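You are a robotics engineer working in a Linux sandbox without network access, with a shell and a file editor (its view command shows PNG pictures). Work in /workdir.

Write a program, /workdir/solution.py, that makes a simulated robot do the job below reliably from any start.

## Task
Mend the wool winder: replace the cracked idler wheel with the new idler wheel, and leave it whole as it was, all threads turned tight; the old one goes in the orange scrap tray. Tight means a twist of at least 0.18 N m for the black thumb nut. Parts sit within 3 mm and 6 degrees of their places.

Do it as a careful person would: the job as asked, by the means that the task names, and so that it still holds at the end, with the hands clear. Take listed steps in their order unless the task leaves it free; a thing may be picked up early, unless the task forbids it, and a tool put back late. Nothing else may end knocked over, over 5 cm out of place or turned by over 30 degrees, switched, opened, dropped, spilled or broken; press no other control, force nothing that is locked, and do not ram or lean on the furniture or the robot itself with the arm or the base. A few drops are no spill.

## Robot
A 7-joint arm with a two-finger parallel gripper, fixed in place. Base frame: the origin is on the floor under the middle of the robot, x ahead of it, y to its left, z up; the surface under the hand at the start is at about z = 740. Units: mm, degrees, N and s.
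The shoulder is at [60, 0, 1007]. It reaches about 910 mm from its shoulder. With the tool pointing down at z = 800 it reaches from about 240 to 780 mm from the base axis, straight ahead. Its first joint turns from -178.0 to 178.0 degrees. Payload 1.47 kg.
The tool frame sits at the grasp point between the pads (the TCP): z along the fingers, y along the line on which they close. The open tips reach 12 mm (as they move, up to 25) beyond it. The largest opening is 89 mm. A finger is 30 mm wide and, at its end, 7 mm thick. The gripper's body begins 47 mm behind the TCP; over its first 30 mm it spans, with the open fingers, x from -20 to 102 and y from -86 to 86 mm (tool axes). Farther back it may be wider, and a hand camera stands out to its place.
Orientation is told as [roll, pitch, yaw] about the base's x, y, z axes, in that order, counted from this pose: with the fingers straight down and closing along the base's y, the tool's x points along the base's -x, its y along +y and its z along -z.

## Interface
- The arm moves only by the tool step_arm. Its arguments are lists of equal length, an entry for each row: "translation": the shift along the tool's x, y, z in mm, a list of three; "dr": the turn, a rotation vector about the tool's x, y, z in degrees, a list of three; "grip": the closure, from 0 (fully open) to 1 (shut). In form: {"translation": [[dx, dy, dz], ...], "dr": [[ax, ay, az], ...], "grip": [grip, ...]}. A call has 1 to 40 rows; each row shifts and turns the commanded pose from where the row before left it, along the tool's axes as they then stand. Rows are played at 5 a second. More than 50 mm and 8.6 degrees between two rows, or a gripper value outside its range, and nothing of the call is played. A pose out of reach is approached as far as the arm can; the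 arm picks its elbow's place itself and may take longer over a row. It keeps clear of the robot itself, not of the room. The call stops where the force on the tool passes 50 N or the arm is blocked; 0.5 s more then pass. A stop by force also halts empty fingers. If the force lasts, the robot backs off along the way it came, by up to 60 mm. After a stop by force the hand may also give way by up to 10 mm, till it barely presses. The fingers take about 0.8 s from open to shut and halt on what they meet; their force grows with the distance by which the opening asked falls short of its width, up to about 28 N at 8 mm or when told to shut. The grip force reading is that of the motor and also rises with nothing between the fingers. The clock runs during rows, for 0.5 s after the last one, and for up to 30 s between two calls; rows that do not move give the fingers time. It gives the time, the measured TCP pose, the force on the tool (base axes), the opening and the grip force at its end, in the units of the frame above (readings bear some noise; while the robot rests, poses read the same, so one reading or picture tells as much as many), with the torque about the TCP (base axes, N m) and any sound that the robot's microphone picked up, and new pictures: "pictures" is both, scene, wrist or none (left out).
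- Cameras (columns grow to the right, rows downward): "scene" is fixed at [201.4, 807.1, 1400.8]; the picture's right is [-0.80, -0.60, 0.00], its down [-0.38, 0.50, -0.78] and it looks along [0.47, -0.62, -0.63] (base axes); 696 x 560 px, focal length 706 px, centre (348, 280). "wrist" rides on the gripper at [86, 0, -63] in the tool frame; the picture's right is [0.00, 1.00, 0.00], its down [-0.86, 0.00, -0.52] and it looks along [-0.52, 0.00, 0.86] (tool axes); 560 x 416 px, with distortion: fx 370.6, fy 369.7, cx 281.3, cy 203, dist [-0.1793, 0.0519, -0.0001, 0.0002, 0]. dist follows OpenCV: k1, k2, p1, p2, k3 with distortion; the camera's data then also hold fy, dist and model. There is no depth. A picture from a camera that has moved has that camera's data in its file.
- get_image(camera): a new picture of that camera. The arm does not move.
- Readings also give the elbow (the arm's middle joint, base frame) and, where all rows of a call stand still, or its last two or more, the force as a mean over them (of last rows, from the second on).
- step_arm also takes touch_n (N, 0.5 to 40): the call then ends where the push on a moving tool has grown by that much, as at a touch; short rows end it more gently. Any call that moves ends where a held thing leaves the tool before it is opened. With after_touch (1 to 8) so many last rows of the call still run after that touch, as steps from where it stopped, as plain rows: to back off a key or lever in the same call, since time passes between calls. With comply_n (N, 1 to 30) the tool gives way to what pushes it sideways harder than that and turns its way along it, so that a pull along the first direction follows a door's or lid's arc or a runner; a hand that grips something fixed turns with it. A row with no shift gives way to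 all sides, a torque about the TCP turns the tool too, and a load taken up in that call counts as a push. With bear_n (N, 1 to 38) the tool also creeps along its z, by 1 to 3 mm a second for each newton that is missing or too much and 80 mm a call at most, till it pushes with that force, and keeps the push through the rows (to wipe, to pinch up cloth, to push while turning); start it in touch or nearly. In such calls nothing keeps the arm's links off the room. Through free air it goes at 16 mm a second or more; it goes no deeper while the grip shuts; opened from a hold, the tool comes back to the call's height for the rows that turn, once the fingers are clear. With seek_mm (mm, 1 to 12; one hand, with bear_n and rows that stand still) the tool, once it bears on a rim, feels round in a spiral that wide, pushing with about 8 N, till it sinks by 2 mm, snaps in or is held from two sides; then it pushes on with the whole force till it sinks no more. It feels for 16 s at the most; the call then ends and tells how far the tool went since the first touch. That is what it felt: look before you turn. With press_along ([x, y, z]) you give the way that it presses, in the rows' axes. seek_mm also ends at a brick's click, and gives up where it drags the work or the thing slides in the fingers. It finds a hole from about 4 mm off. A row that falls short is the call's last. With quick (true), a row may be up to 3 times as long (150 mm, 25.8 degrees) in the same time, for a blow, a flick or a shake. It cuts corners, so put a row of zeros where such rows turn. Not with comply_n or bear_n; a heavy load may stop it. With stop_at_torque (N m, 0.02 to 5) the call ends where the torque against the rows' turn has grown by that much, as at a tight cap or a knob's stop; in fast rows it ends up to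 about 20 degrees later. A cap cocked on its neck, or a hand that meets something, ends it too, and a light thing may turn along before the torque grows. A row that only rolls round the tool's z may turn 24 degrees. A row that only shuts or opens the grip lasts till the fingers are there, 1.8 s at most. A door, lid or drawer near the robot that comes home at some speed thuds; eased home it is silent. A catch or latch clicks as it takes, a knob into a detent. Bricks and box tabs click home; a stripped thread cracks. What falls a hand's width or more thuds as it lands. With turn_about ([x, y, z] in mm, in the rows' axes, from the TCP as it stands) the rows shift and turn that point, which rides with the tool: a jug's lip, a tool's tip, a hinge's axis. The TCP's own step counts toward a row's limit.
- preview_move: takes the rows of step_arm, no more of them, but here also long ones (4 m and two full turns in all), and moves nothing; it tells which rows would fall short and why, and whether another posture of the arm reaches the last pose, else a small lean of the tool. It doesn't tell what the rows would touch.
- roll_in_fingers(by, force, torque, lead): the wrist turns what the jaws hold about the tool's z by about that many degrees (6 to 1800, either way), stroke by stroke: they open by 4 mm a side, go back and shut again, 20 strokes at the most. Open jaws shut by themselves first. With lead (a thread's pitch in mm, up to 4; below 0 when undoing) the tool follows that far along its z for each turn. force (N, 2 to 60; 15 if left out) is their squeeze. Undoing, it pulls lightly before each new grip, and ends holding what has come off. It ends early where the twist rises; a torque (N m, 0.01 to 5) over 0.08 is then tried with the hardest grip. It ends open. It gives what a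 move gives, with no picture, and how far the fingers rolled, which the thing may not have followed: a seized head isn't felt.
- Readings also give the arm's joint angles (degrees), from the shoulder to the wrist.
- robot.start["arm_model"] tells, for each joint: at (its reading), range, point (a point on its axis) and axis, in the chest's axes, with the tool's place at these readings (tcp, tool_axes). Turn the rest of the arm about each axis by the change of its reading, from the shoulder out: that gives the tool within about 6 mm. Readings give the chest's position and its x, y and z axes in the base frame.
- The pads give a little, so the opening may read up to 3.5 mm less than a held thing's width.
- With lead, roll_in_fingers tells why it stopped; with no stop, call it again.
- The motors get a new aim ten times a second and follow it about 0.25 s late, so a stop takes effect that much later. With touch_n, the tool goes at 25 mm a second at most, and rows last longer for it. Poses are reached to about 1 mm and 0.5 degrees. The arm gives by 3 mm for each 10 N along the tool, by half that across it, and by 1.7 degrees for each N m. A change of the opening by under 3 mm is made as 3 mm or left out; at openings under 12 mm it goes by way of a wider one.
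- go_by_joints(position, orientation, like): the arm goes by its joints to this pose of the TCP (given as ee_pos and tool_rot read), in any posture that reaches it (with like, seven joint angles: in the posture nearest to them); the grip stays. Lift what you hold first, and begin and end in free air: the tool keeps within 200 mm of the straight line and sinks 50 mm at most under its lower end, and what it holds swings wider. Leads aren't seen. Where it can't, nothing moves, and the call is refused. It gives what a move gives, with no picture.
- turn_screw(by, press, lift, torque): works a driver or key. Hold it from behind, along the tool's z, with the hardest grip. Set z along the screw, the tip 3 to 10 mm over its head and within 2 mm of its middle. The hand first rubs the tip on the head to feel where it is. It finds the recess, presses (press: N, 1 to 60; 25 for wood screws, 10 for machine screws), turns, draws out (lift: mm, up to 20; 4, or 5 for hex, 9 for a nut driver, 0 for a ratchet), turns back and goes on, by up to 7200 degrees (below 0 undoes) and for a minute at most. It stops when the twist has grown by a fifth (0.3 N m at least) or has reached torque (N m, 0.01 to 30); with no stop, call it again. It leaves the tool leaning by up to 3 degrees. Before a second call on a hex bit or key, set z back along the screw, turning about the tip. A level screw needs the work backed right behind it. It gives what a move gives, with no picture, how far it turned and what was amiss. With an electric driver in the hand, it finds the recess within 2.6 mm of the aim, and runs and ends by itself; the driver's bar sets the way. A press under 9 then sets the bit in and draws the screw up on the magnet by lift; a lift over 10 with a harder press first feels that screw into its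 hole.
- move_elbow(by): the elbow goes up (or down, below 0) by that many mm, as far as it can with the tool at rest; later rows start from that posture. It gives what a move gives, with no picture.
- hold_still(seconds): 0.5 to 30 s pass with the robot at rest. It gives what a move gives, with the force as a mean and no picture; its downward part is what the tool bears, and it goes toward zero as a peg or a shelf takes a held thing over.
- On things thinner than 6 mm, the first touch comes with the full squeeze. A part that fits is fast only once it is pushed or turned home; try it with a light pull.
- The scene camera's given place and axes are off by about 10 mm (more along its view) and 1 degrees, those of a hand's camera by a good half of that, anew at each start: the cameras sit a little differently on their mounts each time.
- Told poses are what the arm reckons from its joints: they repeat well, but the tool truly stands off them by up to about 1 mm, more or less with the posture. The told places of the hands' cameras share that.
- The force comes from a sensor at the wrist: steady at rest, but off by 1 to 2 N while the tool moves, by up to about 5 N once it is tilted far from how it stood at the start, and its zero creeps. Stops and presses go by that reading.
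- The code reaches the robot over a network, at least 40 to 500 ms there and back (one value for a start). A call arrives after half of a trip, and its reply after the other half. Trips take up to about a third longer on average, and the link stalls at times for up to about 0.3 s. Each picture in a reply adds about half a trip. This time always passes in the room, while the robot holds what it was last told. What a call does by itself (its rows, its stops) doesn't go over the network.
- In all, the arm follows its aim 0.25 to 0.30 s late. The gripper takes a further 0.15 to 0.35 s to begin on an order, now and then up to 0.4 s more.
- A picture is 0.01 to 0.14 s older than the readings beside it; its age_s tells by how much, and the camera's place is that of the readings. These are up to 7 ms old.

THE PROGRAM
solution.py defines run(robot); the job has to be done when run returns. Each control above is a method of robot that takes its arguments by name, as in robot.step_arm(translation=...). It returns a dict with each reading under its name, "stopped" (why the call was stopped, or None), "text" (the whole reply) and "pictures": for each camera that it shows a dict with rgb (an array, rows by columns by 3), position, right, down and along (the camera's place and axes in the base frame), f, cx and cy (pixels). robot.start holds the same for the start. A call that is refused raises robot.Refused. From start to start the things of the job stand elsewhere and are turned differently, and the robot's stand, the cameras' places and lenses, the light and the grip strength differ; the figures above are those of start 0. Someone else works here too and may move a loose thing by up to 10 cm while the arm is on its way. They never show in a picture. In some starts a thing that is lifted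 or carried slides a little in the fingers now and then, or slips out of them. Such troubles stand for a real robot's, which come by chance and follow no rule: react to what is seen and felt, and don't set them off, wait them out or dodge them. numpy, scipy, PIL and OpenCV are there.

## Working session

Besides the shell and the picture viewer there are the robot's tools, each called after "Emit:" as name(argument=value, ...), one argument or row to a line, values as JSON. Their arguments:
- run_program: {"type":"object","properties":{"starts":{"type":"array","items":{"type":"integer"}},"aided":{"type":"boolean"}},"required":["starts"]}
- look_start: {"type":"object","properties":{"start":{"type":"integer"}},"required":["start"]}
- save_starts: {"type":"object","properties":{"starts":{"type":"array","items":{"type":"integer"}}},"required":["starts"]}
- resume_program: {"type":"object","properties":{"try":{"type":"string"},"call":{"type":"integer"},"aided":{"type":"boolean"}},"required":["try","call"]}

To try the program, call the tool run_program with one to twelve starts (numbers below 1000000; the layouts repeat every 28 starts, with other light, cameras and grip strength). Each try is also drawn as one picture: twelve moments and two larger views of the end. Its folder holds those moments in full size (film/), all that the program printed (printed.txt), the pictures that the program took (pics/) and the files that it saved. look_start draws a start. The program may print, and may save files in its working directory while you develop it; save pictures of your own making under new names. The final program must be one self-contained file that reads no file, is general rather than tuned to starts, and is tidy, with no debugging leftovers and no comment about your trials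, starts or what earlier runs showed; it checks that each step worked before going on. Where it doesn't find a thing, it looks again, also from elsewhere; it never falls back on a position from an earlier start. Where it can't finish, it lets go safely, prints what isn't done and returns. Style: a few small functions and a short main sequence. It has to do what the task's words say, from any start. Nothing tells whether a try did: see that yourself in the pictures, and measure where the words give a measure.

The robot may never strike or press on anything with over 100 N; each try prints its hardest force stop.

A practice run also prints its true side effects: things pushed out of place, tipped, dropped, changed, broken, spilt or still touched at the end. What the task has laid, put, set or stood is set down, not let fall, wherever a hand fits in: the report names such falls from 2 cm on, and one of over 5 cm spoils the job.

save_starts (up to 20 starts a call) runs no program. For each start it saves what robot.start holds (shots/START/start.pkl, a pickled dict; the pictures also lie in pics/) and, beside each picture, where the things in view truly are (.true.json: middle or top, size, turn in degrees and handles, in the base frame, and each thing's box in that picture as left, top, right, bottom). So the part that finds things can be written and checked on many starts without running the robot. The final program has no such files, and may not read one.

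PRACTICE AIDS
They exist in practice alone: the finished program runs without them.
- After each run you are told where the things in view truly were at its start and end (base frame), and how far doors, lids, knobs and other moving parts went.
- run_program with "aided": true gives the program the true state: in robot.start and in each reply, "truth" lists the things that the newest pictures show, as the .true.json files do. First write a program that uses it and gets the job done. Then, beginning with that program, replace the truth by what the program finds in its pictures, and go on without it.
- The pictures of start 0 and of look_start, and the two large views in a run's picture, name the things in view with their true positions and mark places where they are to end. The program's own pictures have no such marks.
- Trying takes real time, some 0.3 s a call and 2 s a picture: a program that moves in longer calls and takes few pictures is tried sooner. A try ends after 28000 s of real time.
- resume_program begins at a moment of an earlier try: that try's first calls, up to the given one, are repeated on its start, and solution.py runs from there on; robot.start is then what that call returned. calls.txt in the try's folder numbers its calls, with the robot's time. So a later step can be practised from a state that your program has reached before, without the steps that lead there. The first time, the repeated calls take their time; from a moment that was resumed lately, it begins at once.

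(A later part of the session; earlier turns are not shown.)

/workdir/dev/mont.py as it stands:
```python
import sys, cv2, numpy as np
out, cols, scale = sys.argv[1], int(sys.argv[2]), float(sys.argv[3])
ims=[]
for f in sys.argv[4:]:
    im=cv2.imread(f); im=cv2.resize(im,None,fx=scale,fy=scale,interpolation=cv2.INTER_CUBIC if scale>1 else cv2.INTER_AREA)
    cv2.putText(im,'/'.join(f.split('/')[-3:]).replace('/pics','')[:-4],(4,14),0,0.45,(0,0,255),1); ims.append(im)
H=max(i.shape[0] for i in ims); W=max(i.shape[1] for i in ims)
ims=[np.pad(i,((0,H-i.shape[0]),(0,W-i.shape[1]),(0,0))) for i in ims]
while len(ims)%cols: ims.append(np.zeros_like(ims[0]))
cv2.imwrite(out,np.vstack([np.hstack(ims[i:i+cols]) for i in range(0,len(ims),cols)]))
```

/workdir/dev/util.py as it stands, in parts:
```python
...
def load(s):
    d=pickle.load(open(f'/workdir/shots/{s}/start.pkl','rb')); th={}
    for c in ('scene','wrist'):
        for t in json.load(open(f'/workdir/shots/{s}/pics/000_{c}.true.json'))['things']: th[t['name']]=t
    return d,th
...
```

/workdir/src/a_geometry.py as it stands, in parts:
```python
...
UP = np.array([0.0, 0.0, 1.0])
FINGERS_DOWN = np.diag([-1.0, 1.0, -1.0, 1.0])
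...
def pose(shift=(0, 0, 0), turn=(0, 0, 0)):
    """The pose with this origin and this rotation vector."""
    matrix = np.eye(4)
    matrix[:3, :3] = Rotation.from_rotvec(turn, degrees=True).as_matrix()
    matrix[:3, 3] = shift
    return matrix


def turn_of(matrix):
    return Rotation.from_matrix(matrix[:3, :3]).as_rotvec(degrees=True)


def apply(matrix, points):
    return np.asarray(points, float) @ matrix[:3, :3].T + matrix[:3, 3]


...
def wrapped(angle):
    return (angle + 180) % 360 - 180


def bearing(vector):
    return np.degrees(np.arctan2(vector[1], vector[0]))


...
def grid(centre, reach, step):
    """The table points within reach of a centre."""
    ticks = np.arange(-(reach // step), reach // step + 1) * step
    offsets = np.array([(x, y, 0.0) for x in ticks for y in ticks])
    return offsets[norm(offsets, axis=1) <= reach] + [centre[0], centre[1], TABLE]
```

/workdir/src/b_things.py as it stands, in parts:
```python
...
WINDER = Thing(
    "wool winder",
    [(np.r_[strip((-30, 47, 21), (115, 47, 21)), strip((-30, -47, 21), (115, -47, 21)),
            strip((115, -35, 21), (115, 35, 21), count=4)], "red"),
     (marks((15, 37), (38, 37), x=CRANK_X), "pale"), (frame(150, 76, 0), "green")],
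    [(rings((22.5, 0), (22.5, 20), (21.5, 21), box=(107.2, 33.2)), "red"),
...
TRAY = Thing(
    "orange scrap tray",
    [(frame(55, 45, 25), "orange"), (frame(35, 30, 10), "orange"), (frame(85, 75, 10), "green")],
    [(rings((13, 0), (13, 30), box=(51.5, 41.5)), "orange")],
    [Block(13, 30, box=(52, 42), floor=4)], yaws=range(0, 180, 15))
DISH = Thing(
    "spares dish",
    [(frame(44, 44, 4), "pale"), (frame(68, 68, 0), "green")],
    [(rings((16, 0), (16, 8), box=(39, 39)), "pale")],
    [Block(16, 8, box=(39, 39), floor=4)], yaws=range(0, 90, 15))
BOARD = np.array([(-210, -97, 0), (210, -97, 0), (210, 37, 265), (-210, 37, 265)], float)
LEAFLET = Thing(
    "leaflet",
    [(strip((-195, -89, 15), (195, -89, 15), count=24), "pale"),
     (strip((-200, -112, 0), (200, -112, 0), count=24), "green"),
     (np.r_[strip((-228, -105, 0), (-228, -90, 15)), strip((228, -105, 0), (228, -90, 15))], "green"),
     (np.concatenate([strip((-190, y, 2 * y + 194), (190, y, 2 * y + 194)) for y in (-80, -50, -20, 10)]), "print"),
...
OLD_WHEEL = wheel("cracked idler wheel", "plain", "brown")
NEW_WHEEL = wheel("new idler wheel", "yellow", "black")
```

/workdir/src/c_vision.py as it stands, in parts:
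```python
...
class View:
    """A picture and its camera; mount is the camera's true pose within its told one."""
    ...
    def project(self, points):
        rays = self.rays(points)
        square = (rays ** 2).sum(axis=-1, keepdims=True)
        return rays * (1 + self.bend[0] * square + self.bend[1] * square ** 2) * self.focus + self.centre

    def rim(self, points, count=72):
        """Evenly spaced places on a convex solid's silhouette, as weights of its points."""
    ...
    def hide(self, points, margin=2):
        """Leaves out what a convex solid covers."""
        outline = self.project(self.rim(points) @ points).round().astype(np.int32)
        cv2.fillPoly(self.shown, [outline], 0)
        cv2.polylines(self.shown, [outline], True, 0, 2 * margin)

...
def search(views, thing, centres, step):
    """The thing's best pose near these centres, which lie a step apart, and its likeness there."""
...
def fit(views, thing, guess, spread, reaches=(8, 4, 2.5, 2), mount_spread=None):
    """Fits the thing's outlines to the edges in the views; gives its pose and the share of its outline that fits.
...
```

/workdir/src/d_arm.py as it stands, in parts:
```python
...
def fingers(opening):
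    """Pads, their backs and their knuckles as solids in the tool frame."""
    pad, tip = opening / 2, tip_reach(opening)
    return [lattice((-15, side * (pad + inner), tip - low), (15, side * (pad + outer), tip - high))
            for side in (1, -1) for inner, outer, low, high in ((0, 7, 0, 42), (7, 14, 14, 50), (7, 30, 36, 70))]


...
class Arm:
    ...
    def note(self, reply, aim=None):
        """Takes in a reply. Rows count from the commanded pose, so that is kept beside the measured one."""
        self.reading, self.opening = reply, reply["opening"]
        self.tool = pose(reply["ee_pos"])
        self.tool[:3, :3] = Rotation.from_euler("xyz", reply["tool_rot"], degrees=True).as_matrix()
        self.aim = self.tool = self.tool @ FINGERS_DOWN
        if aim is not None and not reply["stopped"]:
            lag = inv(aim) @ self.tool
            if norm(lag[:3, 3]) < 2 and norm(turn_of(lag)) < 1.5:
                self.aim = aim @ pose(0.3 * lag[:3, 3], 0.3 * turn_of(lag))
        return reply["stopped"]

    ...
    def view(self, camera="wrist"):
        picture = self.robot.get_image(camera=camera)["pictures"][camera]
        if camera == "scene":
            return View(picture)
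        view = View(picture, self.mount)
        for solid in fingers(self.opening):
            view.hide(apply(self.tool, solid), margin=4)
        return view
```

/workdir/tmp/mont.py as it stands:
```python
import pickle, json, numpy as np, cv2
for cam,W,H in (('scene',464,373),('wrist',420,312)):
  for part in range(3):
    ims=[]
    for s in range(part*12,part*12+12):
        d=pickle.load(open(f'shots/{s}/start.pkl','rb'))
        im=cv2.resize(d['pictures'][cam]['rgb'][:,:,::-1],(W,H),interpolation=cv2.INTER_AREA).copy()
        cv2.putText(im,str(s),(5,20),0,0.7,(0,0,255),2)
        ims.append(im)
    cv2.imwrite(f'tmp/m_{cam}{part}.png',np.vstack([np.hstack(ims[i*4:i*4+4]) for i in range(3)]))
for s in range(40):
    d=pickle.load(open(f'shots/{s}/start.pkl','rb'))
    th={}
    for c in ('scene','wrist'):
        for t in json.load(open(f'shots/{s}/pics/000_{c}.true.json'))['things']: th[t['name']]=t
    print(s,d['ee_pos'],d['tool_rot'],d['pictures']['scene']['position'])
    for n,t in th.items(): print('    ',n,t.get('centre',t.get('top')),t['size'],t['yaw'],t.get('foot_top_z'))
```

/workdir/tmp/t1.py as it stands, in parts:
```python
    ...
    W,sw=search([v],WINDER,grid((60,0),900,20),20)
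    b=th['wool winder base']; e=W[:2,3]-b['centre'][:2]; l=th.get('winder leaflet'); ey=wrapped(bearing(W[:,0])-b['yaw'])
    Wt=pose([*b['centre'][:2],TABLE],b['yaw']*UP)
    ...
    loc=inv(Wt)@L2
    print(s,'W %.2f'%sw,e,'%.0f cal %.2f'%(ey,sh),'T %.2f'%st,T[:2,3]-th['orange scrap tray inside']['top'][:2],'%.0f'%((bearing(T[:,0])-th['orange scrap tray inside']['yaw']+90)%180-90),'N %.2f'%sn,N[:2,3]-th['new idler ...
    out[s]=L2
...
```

```bash
cd /workdir && cat > dev/off.py <<'E'
import sys,time,pickle,glob; sys.path.insert(0,'/workdir/dev')
for f in sorted(glob.glob('/workdir/src/[a-e]_*.py')): exec(compile(open(f).read(),f,'exec'))
np.set_printoptions(precision=1,suppress=True,linewidth=200)
def replay(run, cam='wrist'):
    """views (with .tool, .opening, .n, .truth) of a logged run"""
    log=pickle.load(open(f'/workdir/runs/{run}/log.pkl','rb')); out=[]; truth={}
    for n,e in enumerate(log):
        r=e[-1]
        for t in r.get('truth',[]) or []: truth[t['name']]=t
        if 'ee_pos' in r:
            T=pose(r['ee_pos']); T[:3,:3]=Rotation.from_euler('xyz',r['tool_rot'],degrees=True).as_matrix(); T=T@FINGERS_DOWN; o=r['opening']
        if cam in r.get('pictures',{}) and n:
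            out.append((n,r['pictures'][cam],T,o,dict(truth)))
    return out,truth
def mkview(e,mount=np.eye(4),cam='wrist'):
    n,pic,T,o,tr=e; v=View(pic,mount); v.n,v.tool,v.opening,v.truth,v.rgb=n,T,o,tr,pic['rgb']
    if cam=='wrist':
        for s in fingers(o): v.hide(apply(T,s),4)
    return v
def draw(v,things,k=1):
    im=cv2.resize((v.rgb[:,:,::-1]*(0.6+0.4*v.shown[...,None])).astype(np.uint8),None,fx=k,fy=k,interpolation=cv2.INTER_CUBIC)
    for th,P in things:
        for pts,_ in th.outlines:
            Q=apply(P,pts); cv2.polylines(im,[(v.project(v.rim(Q)@Q)*k*8+(k-1)*4).round().astype(np.int32)],True,(255,0,255),1,cv2.LINE_AA,3)
    cv2.putText(im,str(v.n),(4,16),0,.6,(0,0,255),2)
    return im
def sheet(ims,cols,scale=1,out='/workdir/tmp/a.png'):
    ims=[cv2.resize(i,None,fx=scale,fy=scale,interpolation=cv2.INTER_AREA) for i in ims]
    H=max(i.shape[0] for i in ims); W=max(i.shape[1] for i in ims)
    ims=[np.pad(i,((0,H-i.shape[0]),(0,W-i.shape[1]),(0,0))) for i in ims]
    while len(ims)%cols: ims.append(ims[0]*0)
    cv2.imwrite(out,np.vstack([np.hstack(ims[i:i+cols]) for i in range(0,len(ims),cols)]))
def err(P,t):
    c=t.get('centre',t.get('top')); return np.r_[P[:2,3]-c[:2],wrapped(bearing(P[:,0])-t['yaw'])]
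E
cat > tmp/t2.py <<'E'
exec(open('/workdir/dev/off.py').read())
ims=[]
for s in (2,3,7,11,14,15,19,22,23,27,32,38):
    E,th=replay(f'010_start{s}'); t0=time.time(); V=[mkview(e) for e in E]
    c=np.mean([v.tool[:3,3] for v in V],axis=0)
    W,sw=search(V,WINDER,grid(c,300,20),20); e0=err(W,th['wool winder base'])
    W,fw=fit(V,WINDER,W,[10,10,0,0,0,5],reaches=(14,8,4,2.5,2),mount_spread=[6,6,8,.7,.7,.7]); m=V[0].mount
    L,sl=search(V,LEAFLET,grid(W[:3,3],450,24),24); L,fl=fit(V,LEAFLET,L,[15,10,0,0,0,3],reaches=(12,8,4,2))
    for v in V: v.hide(apply(L,BOARD))
    T,st=search(V,TRAY,grid(W[:3,3],500,20),20); T,ft=fit(V,TRAY,T,[10,10,0,0,0,8])
    N,sn=search(V,NEW_WHEEL,grid(W[:3,3],500,8)+4*UP,8); N,fn=fit(V,NEW_WHEEL,N,[10,10,0,0,0,0])
    D,sd=search(V,DISH,grid(N[:3,3],100,10),10); D,fd=fit(V,DISH,D,[10,10,0,0,0,8])
    print(s,'W %.2f %.2f'%(sw,fw),e0,err(W,th['wool winder base']),'m',m[:3,3],turn_of(m),'L %.2f %.2f'%(sl,fl),err(L,th['winder leaflet']),'T %.2f %.2f'%(st,ft),err(T,th['orange scrap tray inside']),'N %.2f %.2f'%(sn,fn),err(N,th['new idler wheel'])[:2],'D %.2f %.2f'%(sd,fd),err(D,th['new idler wheel']),'%.1fs'%(time.time()-t0))
    ims+=[draw(v,[(WINDER,W),(LEAFLET,L),(TRAY,T),(NEW_WHEEL,N),(DISH,D)]) for v in V]
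sheet(ims,8,.43)
E
python3 tmp/t2.py
```

```text
2 W 0.81 0.48 [ 4.   0.6 -0.7] [-0.  -0.1 -0.1] m [-13.6   2.4   6.3] [ 0.6  0.4 -0. ] L 0.71 0.76 [ 2.7  1.  -0.2] T 0.64 0.66 [ -1.8  -2.  179.9] N 0.58 0.79 [-1.2 -0. ] D 0.70 0.74 [-2.9  4.7 90.5] 6.4s
3 W 0.84 0.45 [ 0.8 -3.7 -0. ] [ 0.6 -0.1  0.5] m [ 3.2 -6.7 -7.2] [-1.1 -0.1 -0.1] L 0.70 0.60 [ 6.  -4.9 -0.2] T 0.72 0.60 [   0.2   -5.6 -178.6] N 0.60 0.81 [-0.1  1.1] D 0.77 0.76 [  1.2   3.2 180. ] 6.7s
7 W 0.82 0.47 [ 0.  -1.8 -0.7] [ 0.5  0.6 -0.1] m [ 1.6 -3.8 -7.3] [-0.2  0.3 -0.5] L 0.73 0.65 [ 4.1 -0.2  0.1] T 0.71 0.60 [  0.4  -3.5 179.5] N 0.63 0.95 [-0.7  0.4] D 0.65 0.72 [-0.3  6.3 89.9] 9.3s
11 W 0.80 0.46 [-0.2 -0.2 -2.3] [-0.9 -0.2 -0.9] m [-0.7 -0.3  5.5] [0.1 0.1 0.1] L 0.62 0.74 [-1.9 12.  -0.9] T 0.69 0.62 [ 3.2  3.5 -0.2] N 0.64 0.94 [-3.6 -0.9] D 0.77 0.74 [ -3.7  -1.9 -91.4] 7.7s
14 W 0.79 0.50 [-3.4  5.5 -0.3] [ 0.8  0.6 -0.1] m [-0.6 -9.5 -1.8] [-0.6 -0.3 -0.1] L 0.75 0.64 [-1.  -2.6 -0.3] T 0.56 0.36 [ 26.9 -28.4   1.2] N 0.74 0.85 [ 0.5 -0.5] D 0.86 0.69 [  1.   -1.1 -90.2] 6.3s
15 W 0.82 0.47 [ 4.5 -2.6  0. ] [ 0.9 -1.1 -0.2] m [  0.9   2.4 -11.5] [-0.   0.3  0.6] L 0.68 0.68 [-3.4 -1.  -0.2] T 0.78 0.46 [-1.9  1.9 -0.1] N 0.40 0.27 [  9.7 585.9] D 0.39 0.04 [  52.8  488.1 -116.5] 6.8s
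19 W 0.75 0.47 [2.5 2.9 0. ] [ 0.  -0.2  0.4] m [-0.7 -2.3  6.7] [ 0.4  0.6 -0.1] L 0.69 0.62 [-1.7 -2.5 -0.3] T 0.71 0.45 [-2.7  1.3 -0.7] N 0.75 0.80 [1.5 0.7] D 0.67 0.81 [  3.7   0.4 -89.7] 6.4s
22 W 0.84 0.47 [ 4.5  2.7 -0.3] [ 0.9 -1.1 -0.1] m [ 1.9 -6.  -6.4] [-0.6 -0.1 -0.9] L 0.78 0.51 [-2.1 -1.8  0.1] T 0.71 0.65 [-0.5  3.  -0.1] N 0.55 0.94 [ 0.1 -3.8] D 0.62 0.94 [ 0.7 -6.6 -0. ] 8.1s
23 W 0.82 0.45 [-2.6 -0.9 -0.7] [ 0.4 -0.7  0.5] m [-3.9 -4.8 -0.7] [-0.2  0.   0.1] L 0.65 0.68 [-3.1 -3.7  0.8] T 0.76 0.66 [-5.8  2.5  1.2] N 0.71 0.96 [4.  2.2] D 0.77 0.47 [  5.5  -0.7 -88.8] 6.6s
27 W 0.87 0.47 [-0.5  1.9 -1.7] [-0.1  1.   0.5] m [-1.9  0.9  3.1] [-0.4  1.1 -0.6] L 0.79 0.75 [ 1.7  1.2 -0.1] T 0.70 0.49 [  0.9  -3.  178.1] N 0.68 0.73 [-2.4 -0.2] D 0.72 0.75 [-2.4  4.3 90.8] 5.8s
32 W 0.87 0.51 [-0.9  1.2 -0.7] [ 0.2  0.5 -0.2] m [ 1.3  4.7 12.9] [-0.2 -0.3  0.7] L 0.72 0.58 [ 2.2 -1.7  0. ] T 0.77 0.52 [  -0.3   -2.1 -179.7] N 0.79 0.85 [0.4 0.5] D 0.75 0.73 [ 0.3  2.7 90. ] 5.8s
38 W 0.79 0.52 [-0.8 -1.6 -0.3] [-1.2  0.1 -0.4] m [-0.5 -0.4  0.4] [-0.8  0.4 -0.1] L 0.77 0.81 [ 1.4  0.2 -0.7] T 0.40 0.00 [205.5 427.3 150.3] N 0.90 0.80 [-0.8  1.2] D 0.97 0.92 [-0.7  2.2 90.1] 9.9s
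```

View /workdir/tmp/a.png

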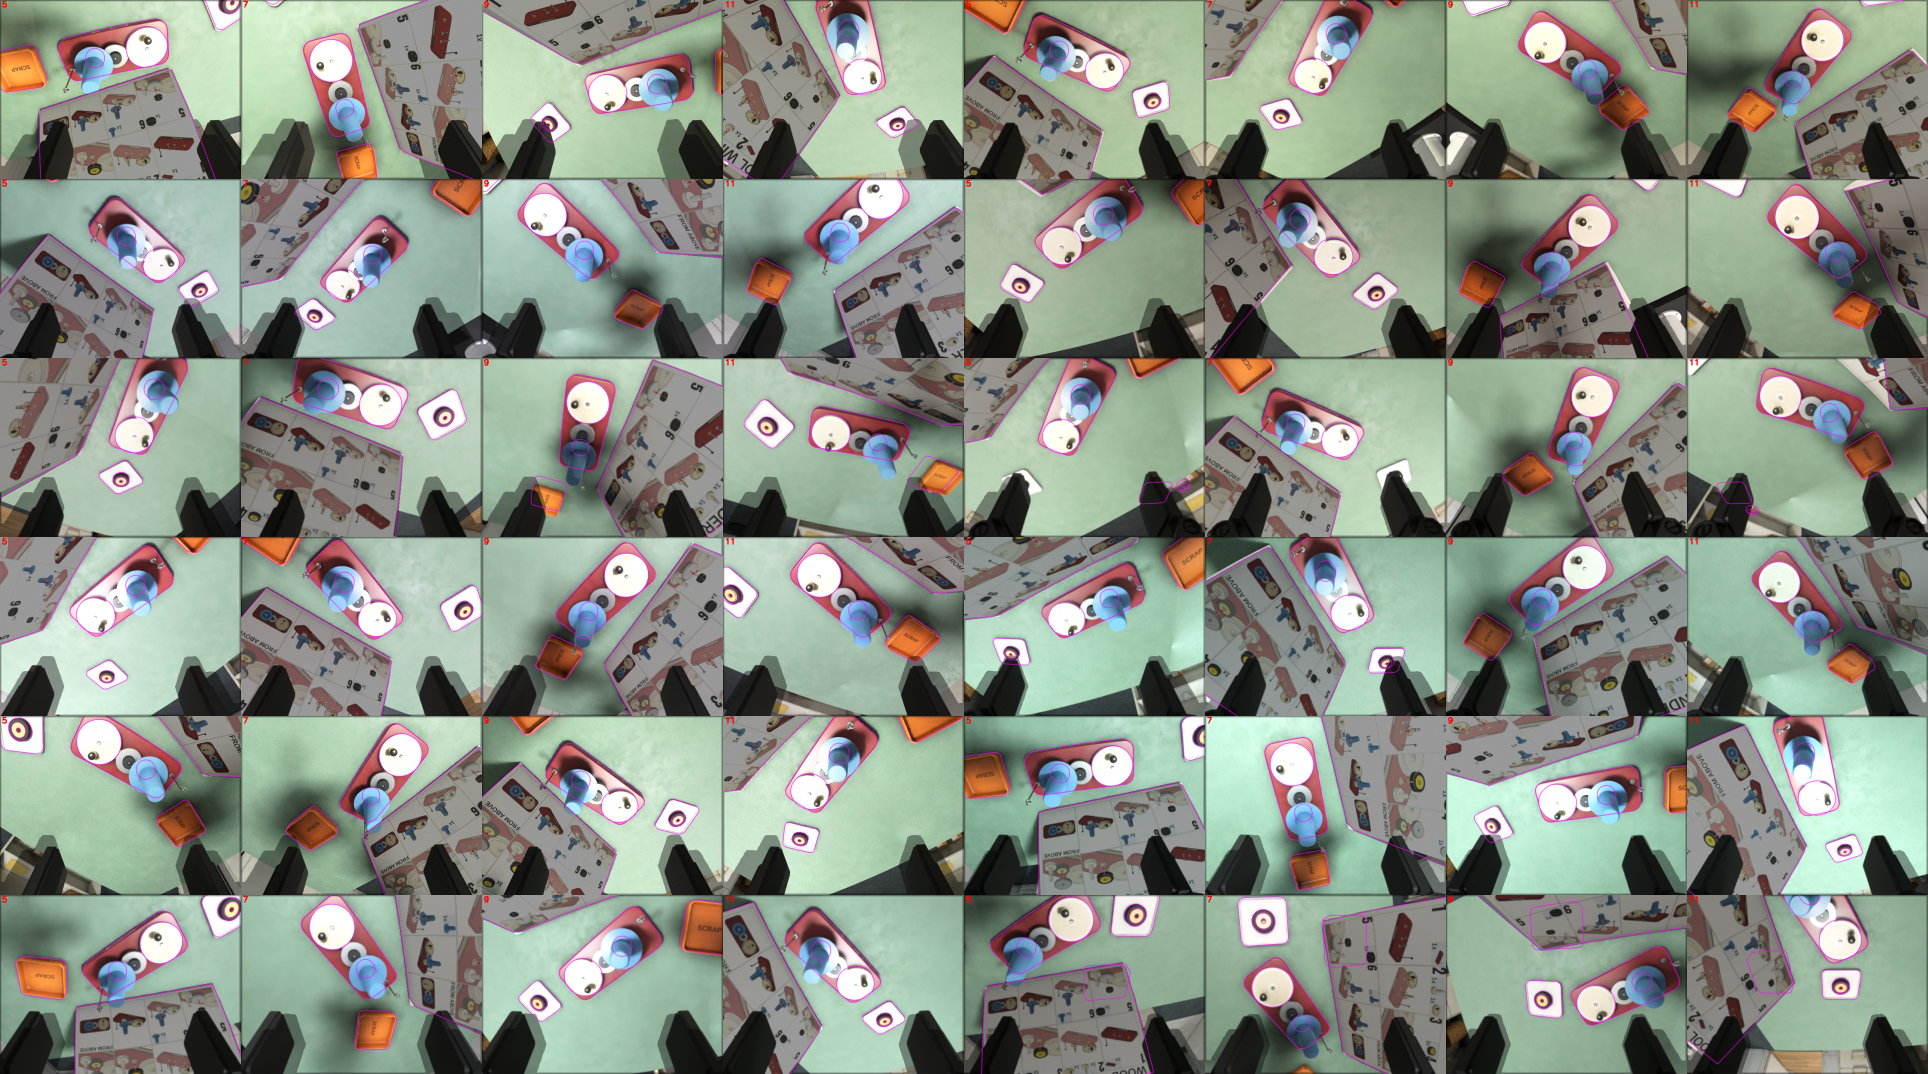

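```bash
cd /workdir && python3 dev/mont.py tmp/a.png 3 1.1 runs/010_start38/pics/007_wrist.png runs/010_start14/pics/009_wrist.png runs/010_start22/pics/007_wrist.png runs/010_start27/pics/011_wrist.png runs/010_start2/pics/011_wrist.png runs/010_start7/pics/007_wrist.png; ls runs/010_start38/pics
```

```text
000_scene.json
000_scene.png
000_wrist.json
000_wrist.png
001_scene.json
001_scene.png
006_wrist.json
006_wrist.png
008_wrist.json
008_wrist.png
011_wrist.json
011_wrist.png
013_wrist.json
013_wrist.png
014_scene.json
014_scene.png[ WARN:0@0.019] global loadsave.cpp:275 findDecoder imread_('runs/010_start38/pics/007_wrist.png'): can't open/read file: check file path/integrity
Traceback (most recent call last):
  File "/workdir/dev/mont.py", line 5, in <module>
    im=cv2.imread(f); im=cv2.resize(im,None,fx=scale,fy=scale,interpolation=cv2.INTER_CUBIC if scale>1 else cv2.INTER_AREA)
                         ~~~~~~~~~~^^^^^^^^^^^^^^^^^^^^^^^^^^^^^^^^^^^^^^^^^^^^^^^^^^^^^^^^^^^^^^^^^^^^^^^^^^^^^^^^^^^^^^^^
cv2.error: OpenCV(4.12.0) /io/opencv/modules/imgproc/src/resize.cpp:4208: error: (-215:Assertion failed) !ssize.empty() in function 'resize'
```

View /workdir/tmp/a.png

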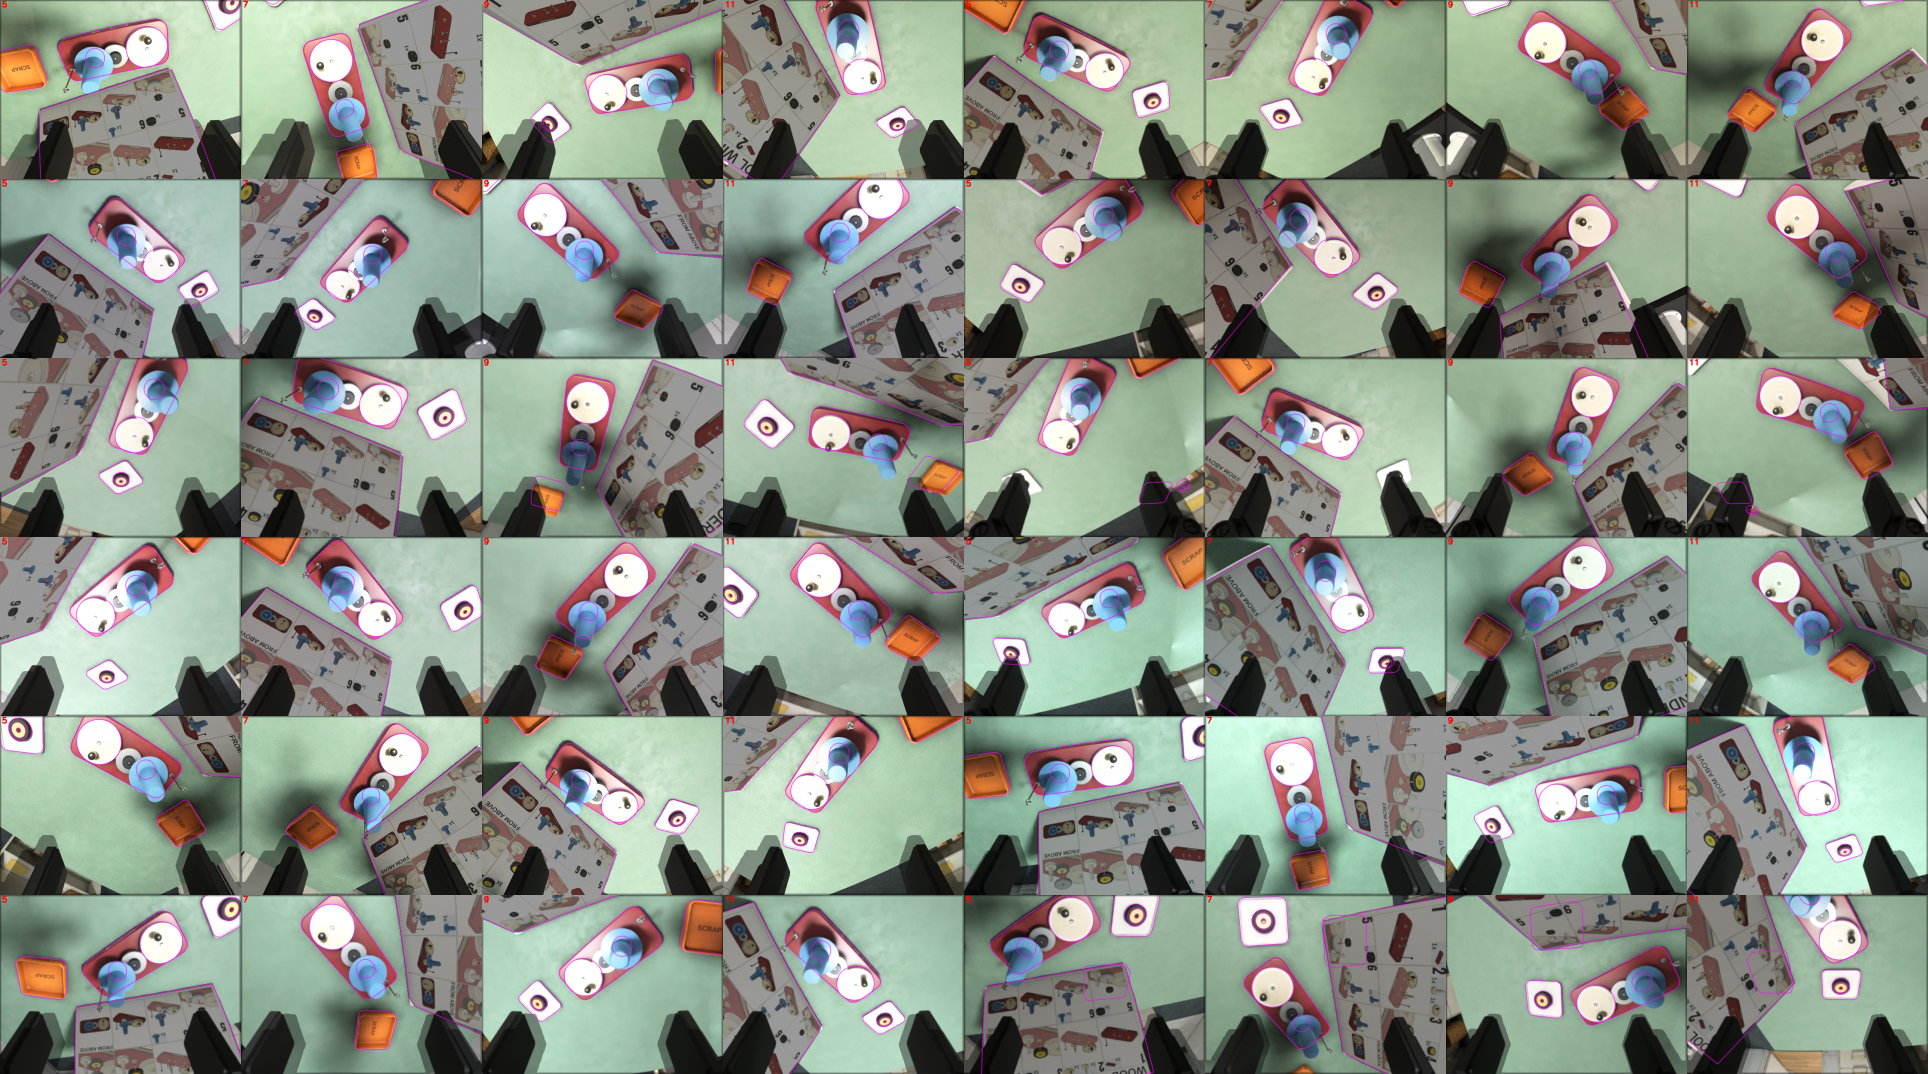

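```bash
cd /workdir && f(){ ls runs/010_start$1/pics/*wrist.png | sed -n "$2p"; }; python3 dev/mont.py tmp/a.png 3 1.1 $(f 38 3) $(f 14 4) $(f 22 3) $(f 27 5) $(f 14 5) $(f 7 3)
```

```text
(no output)
```

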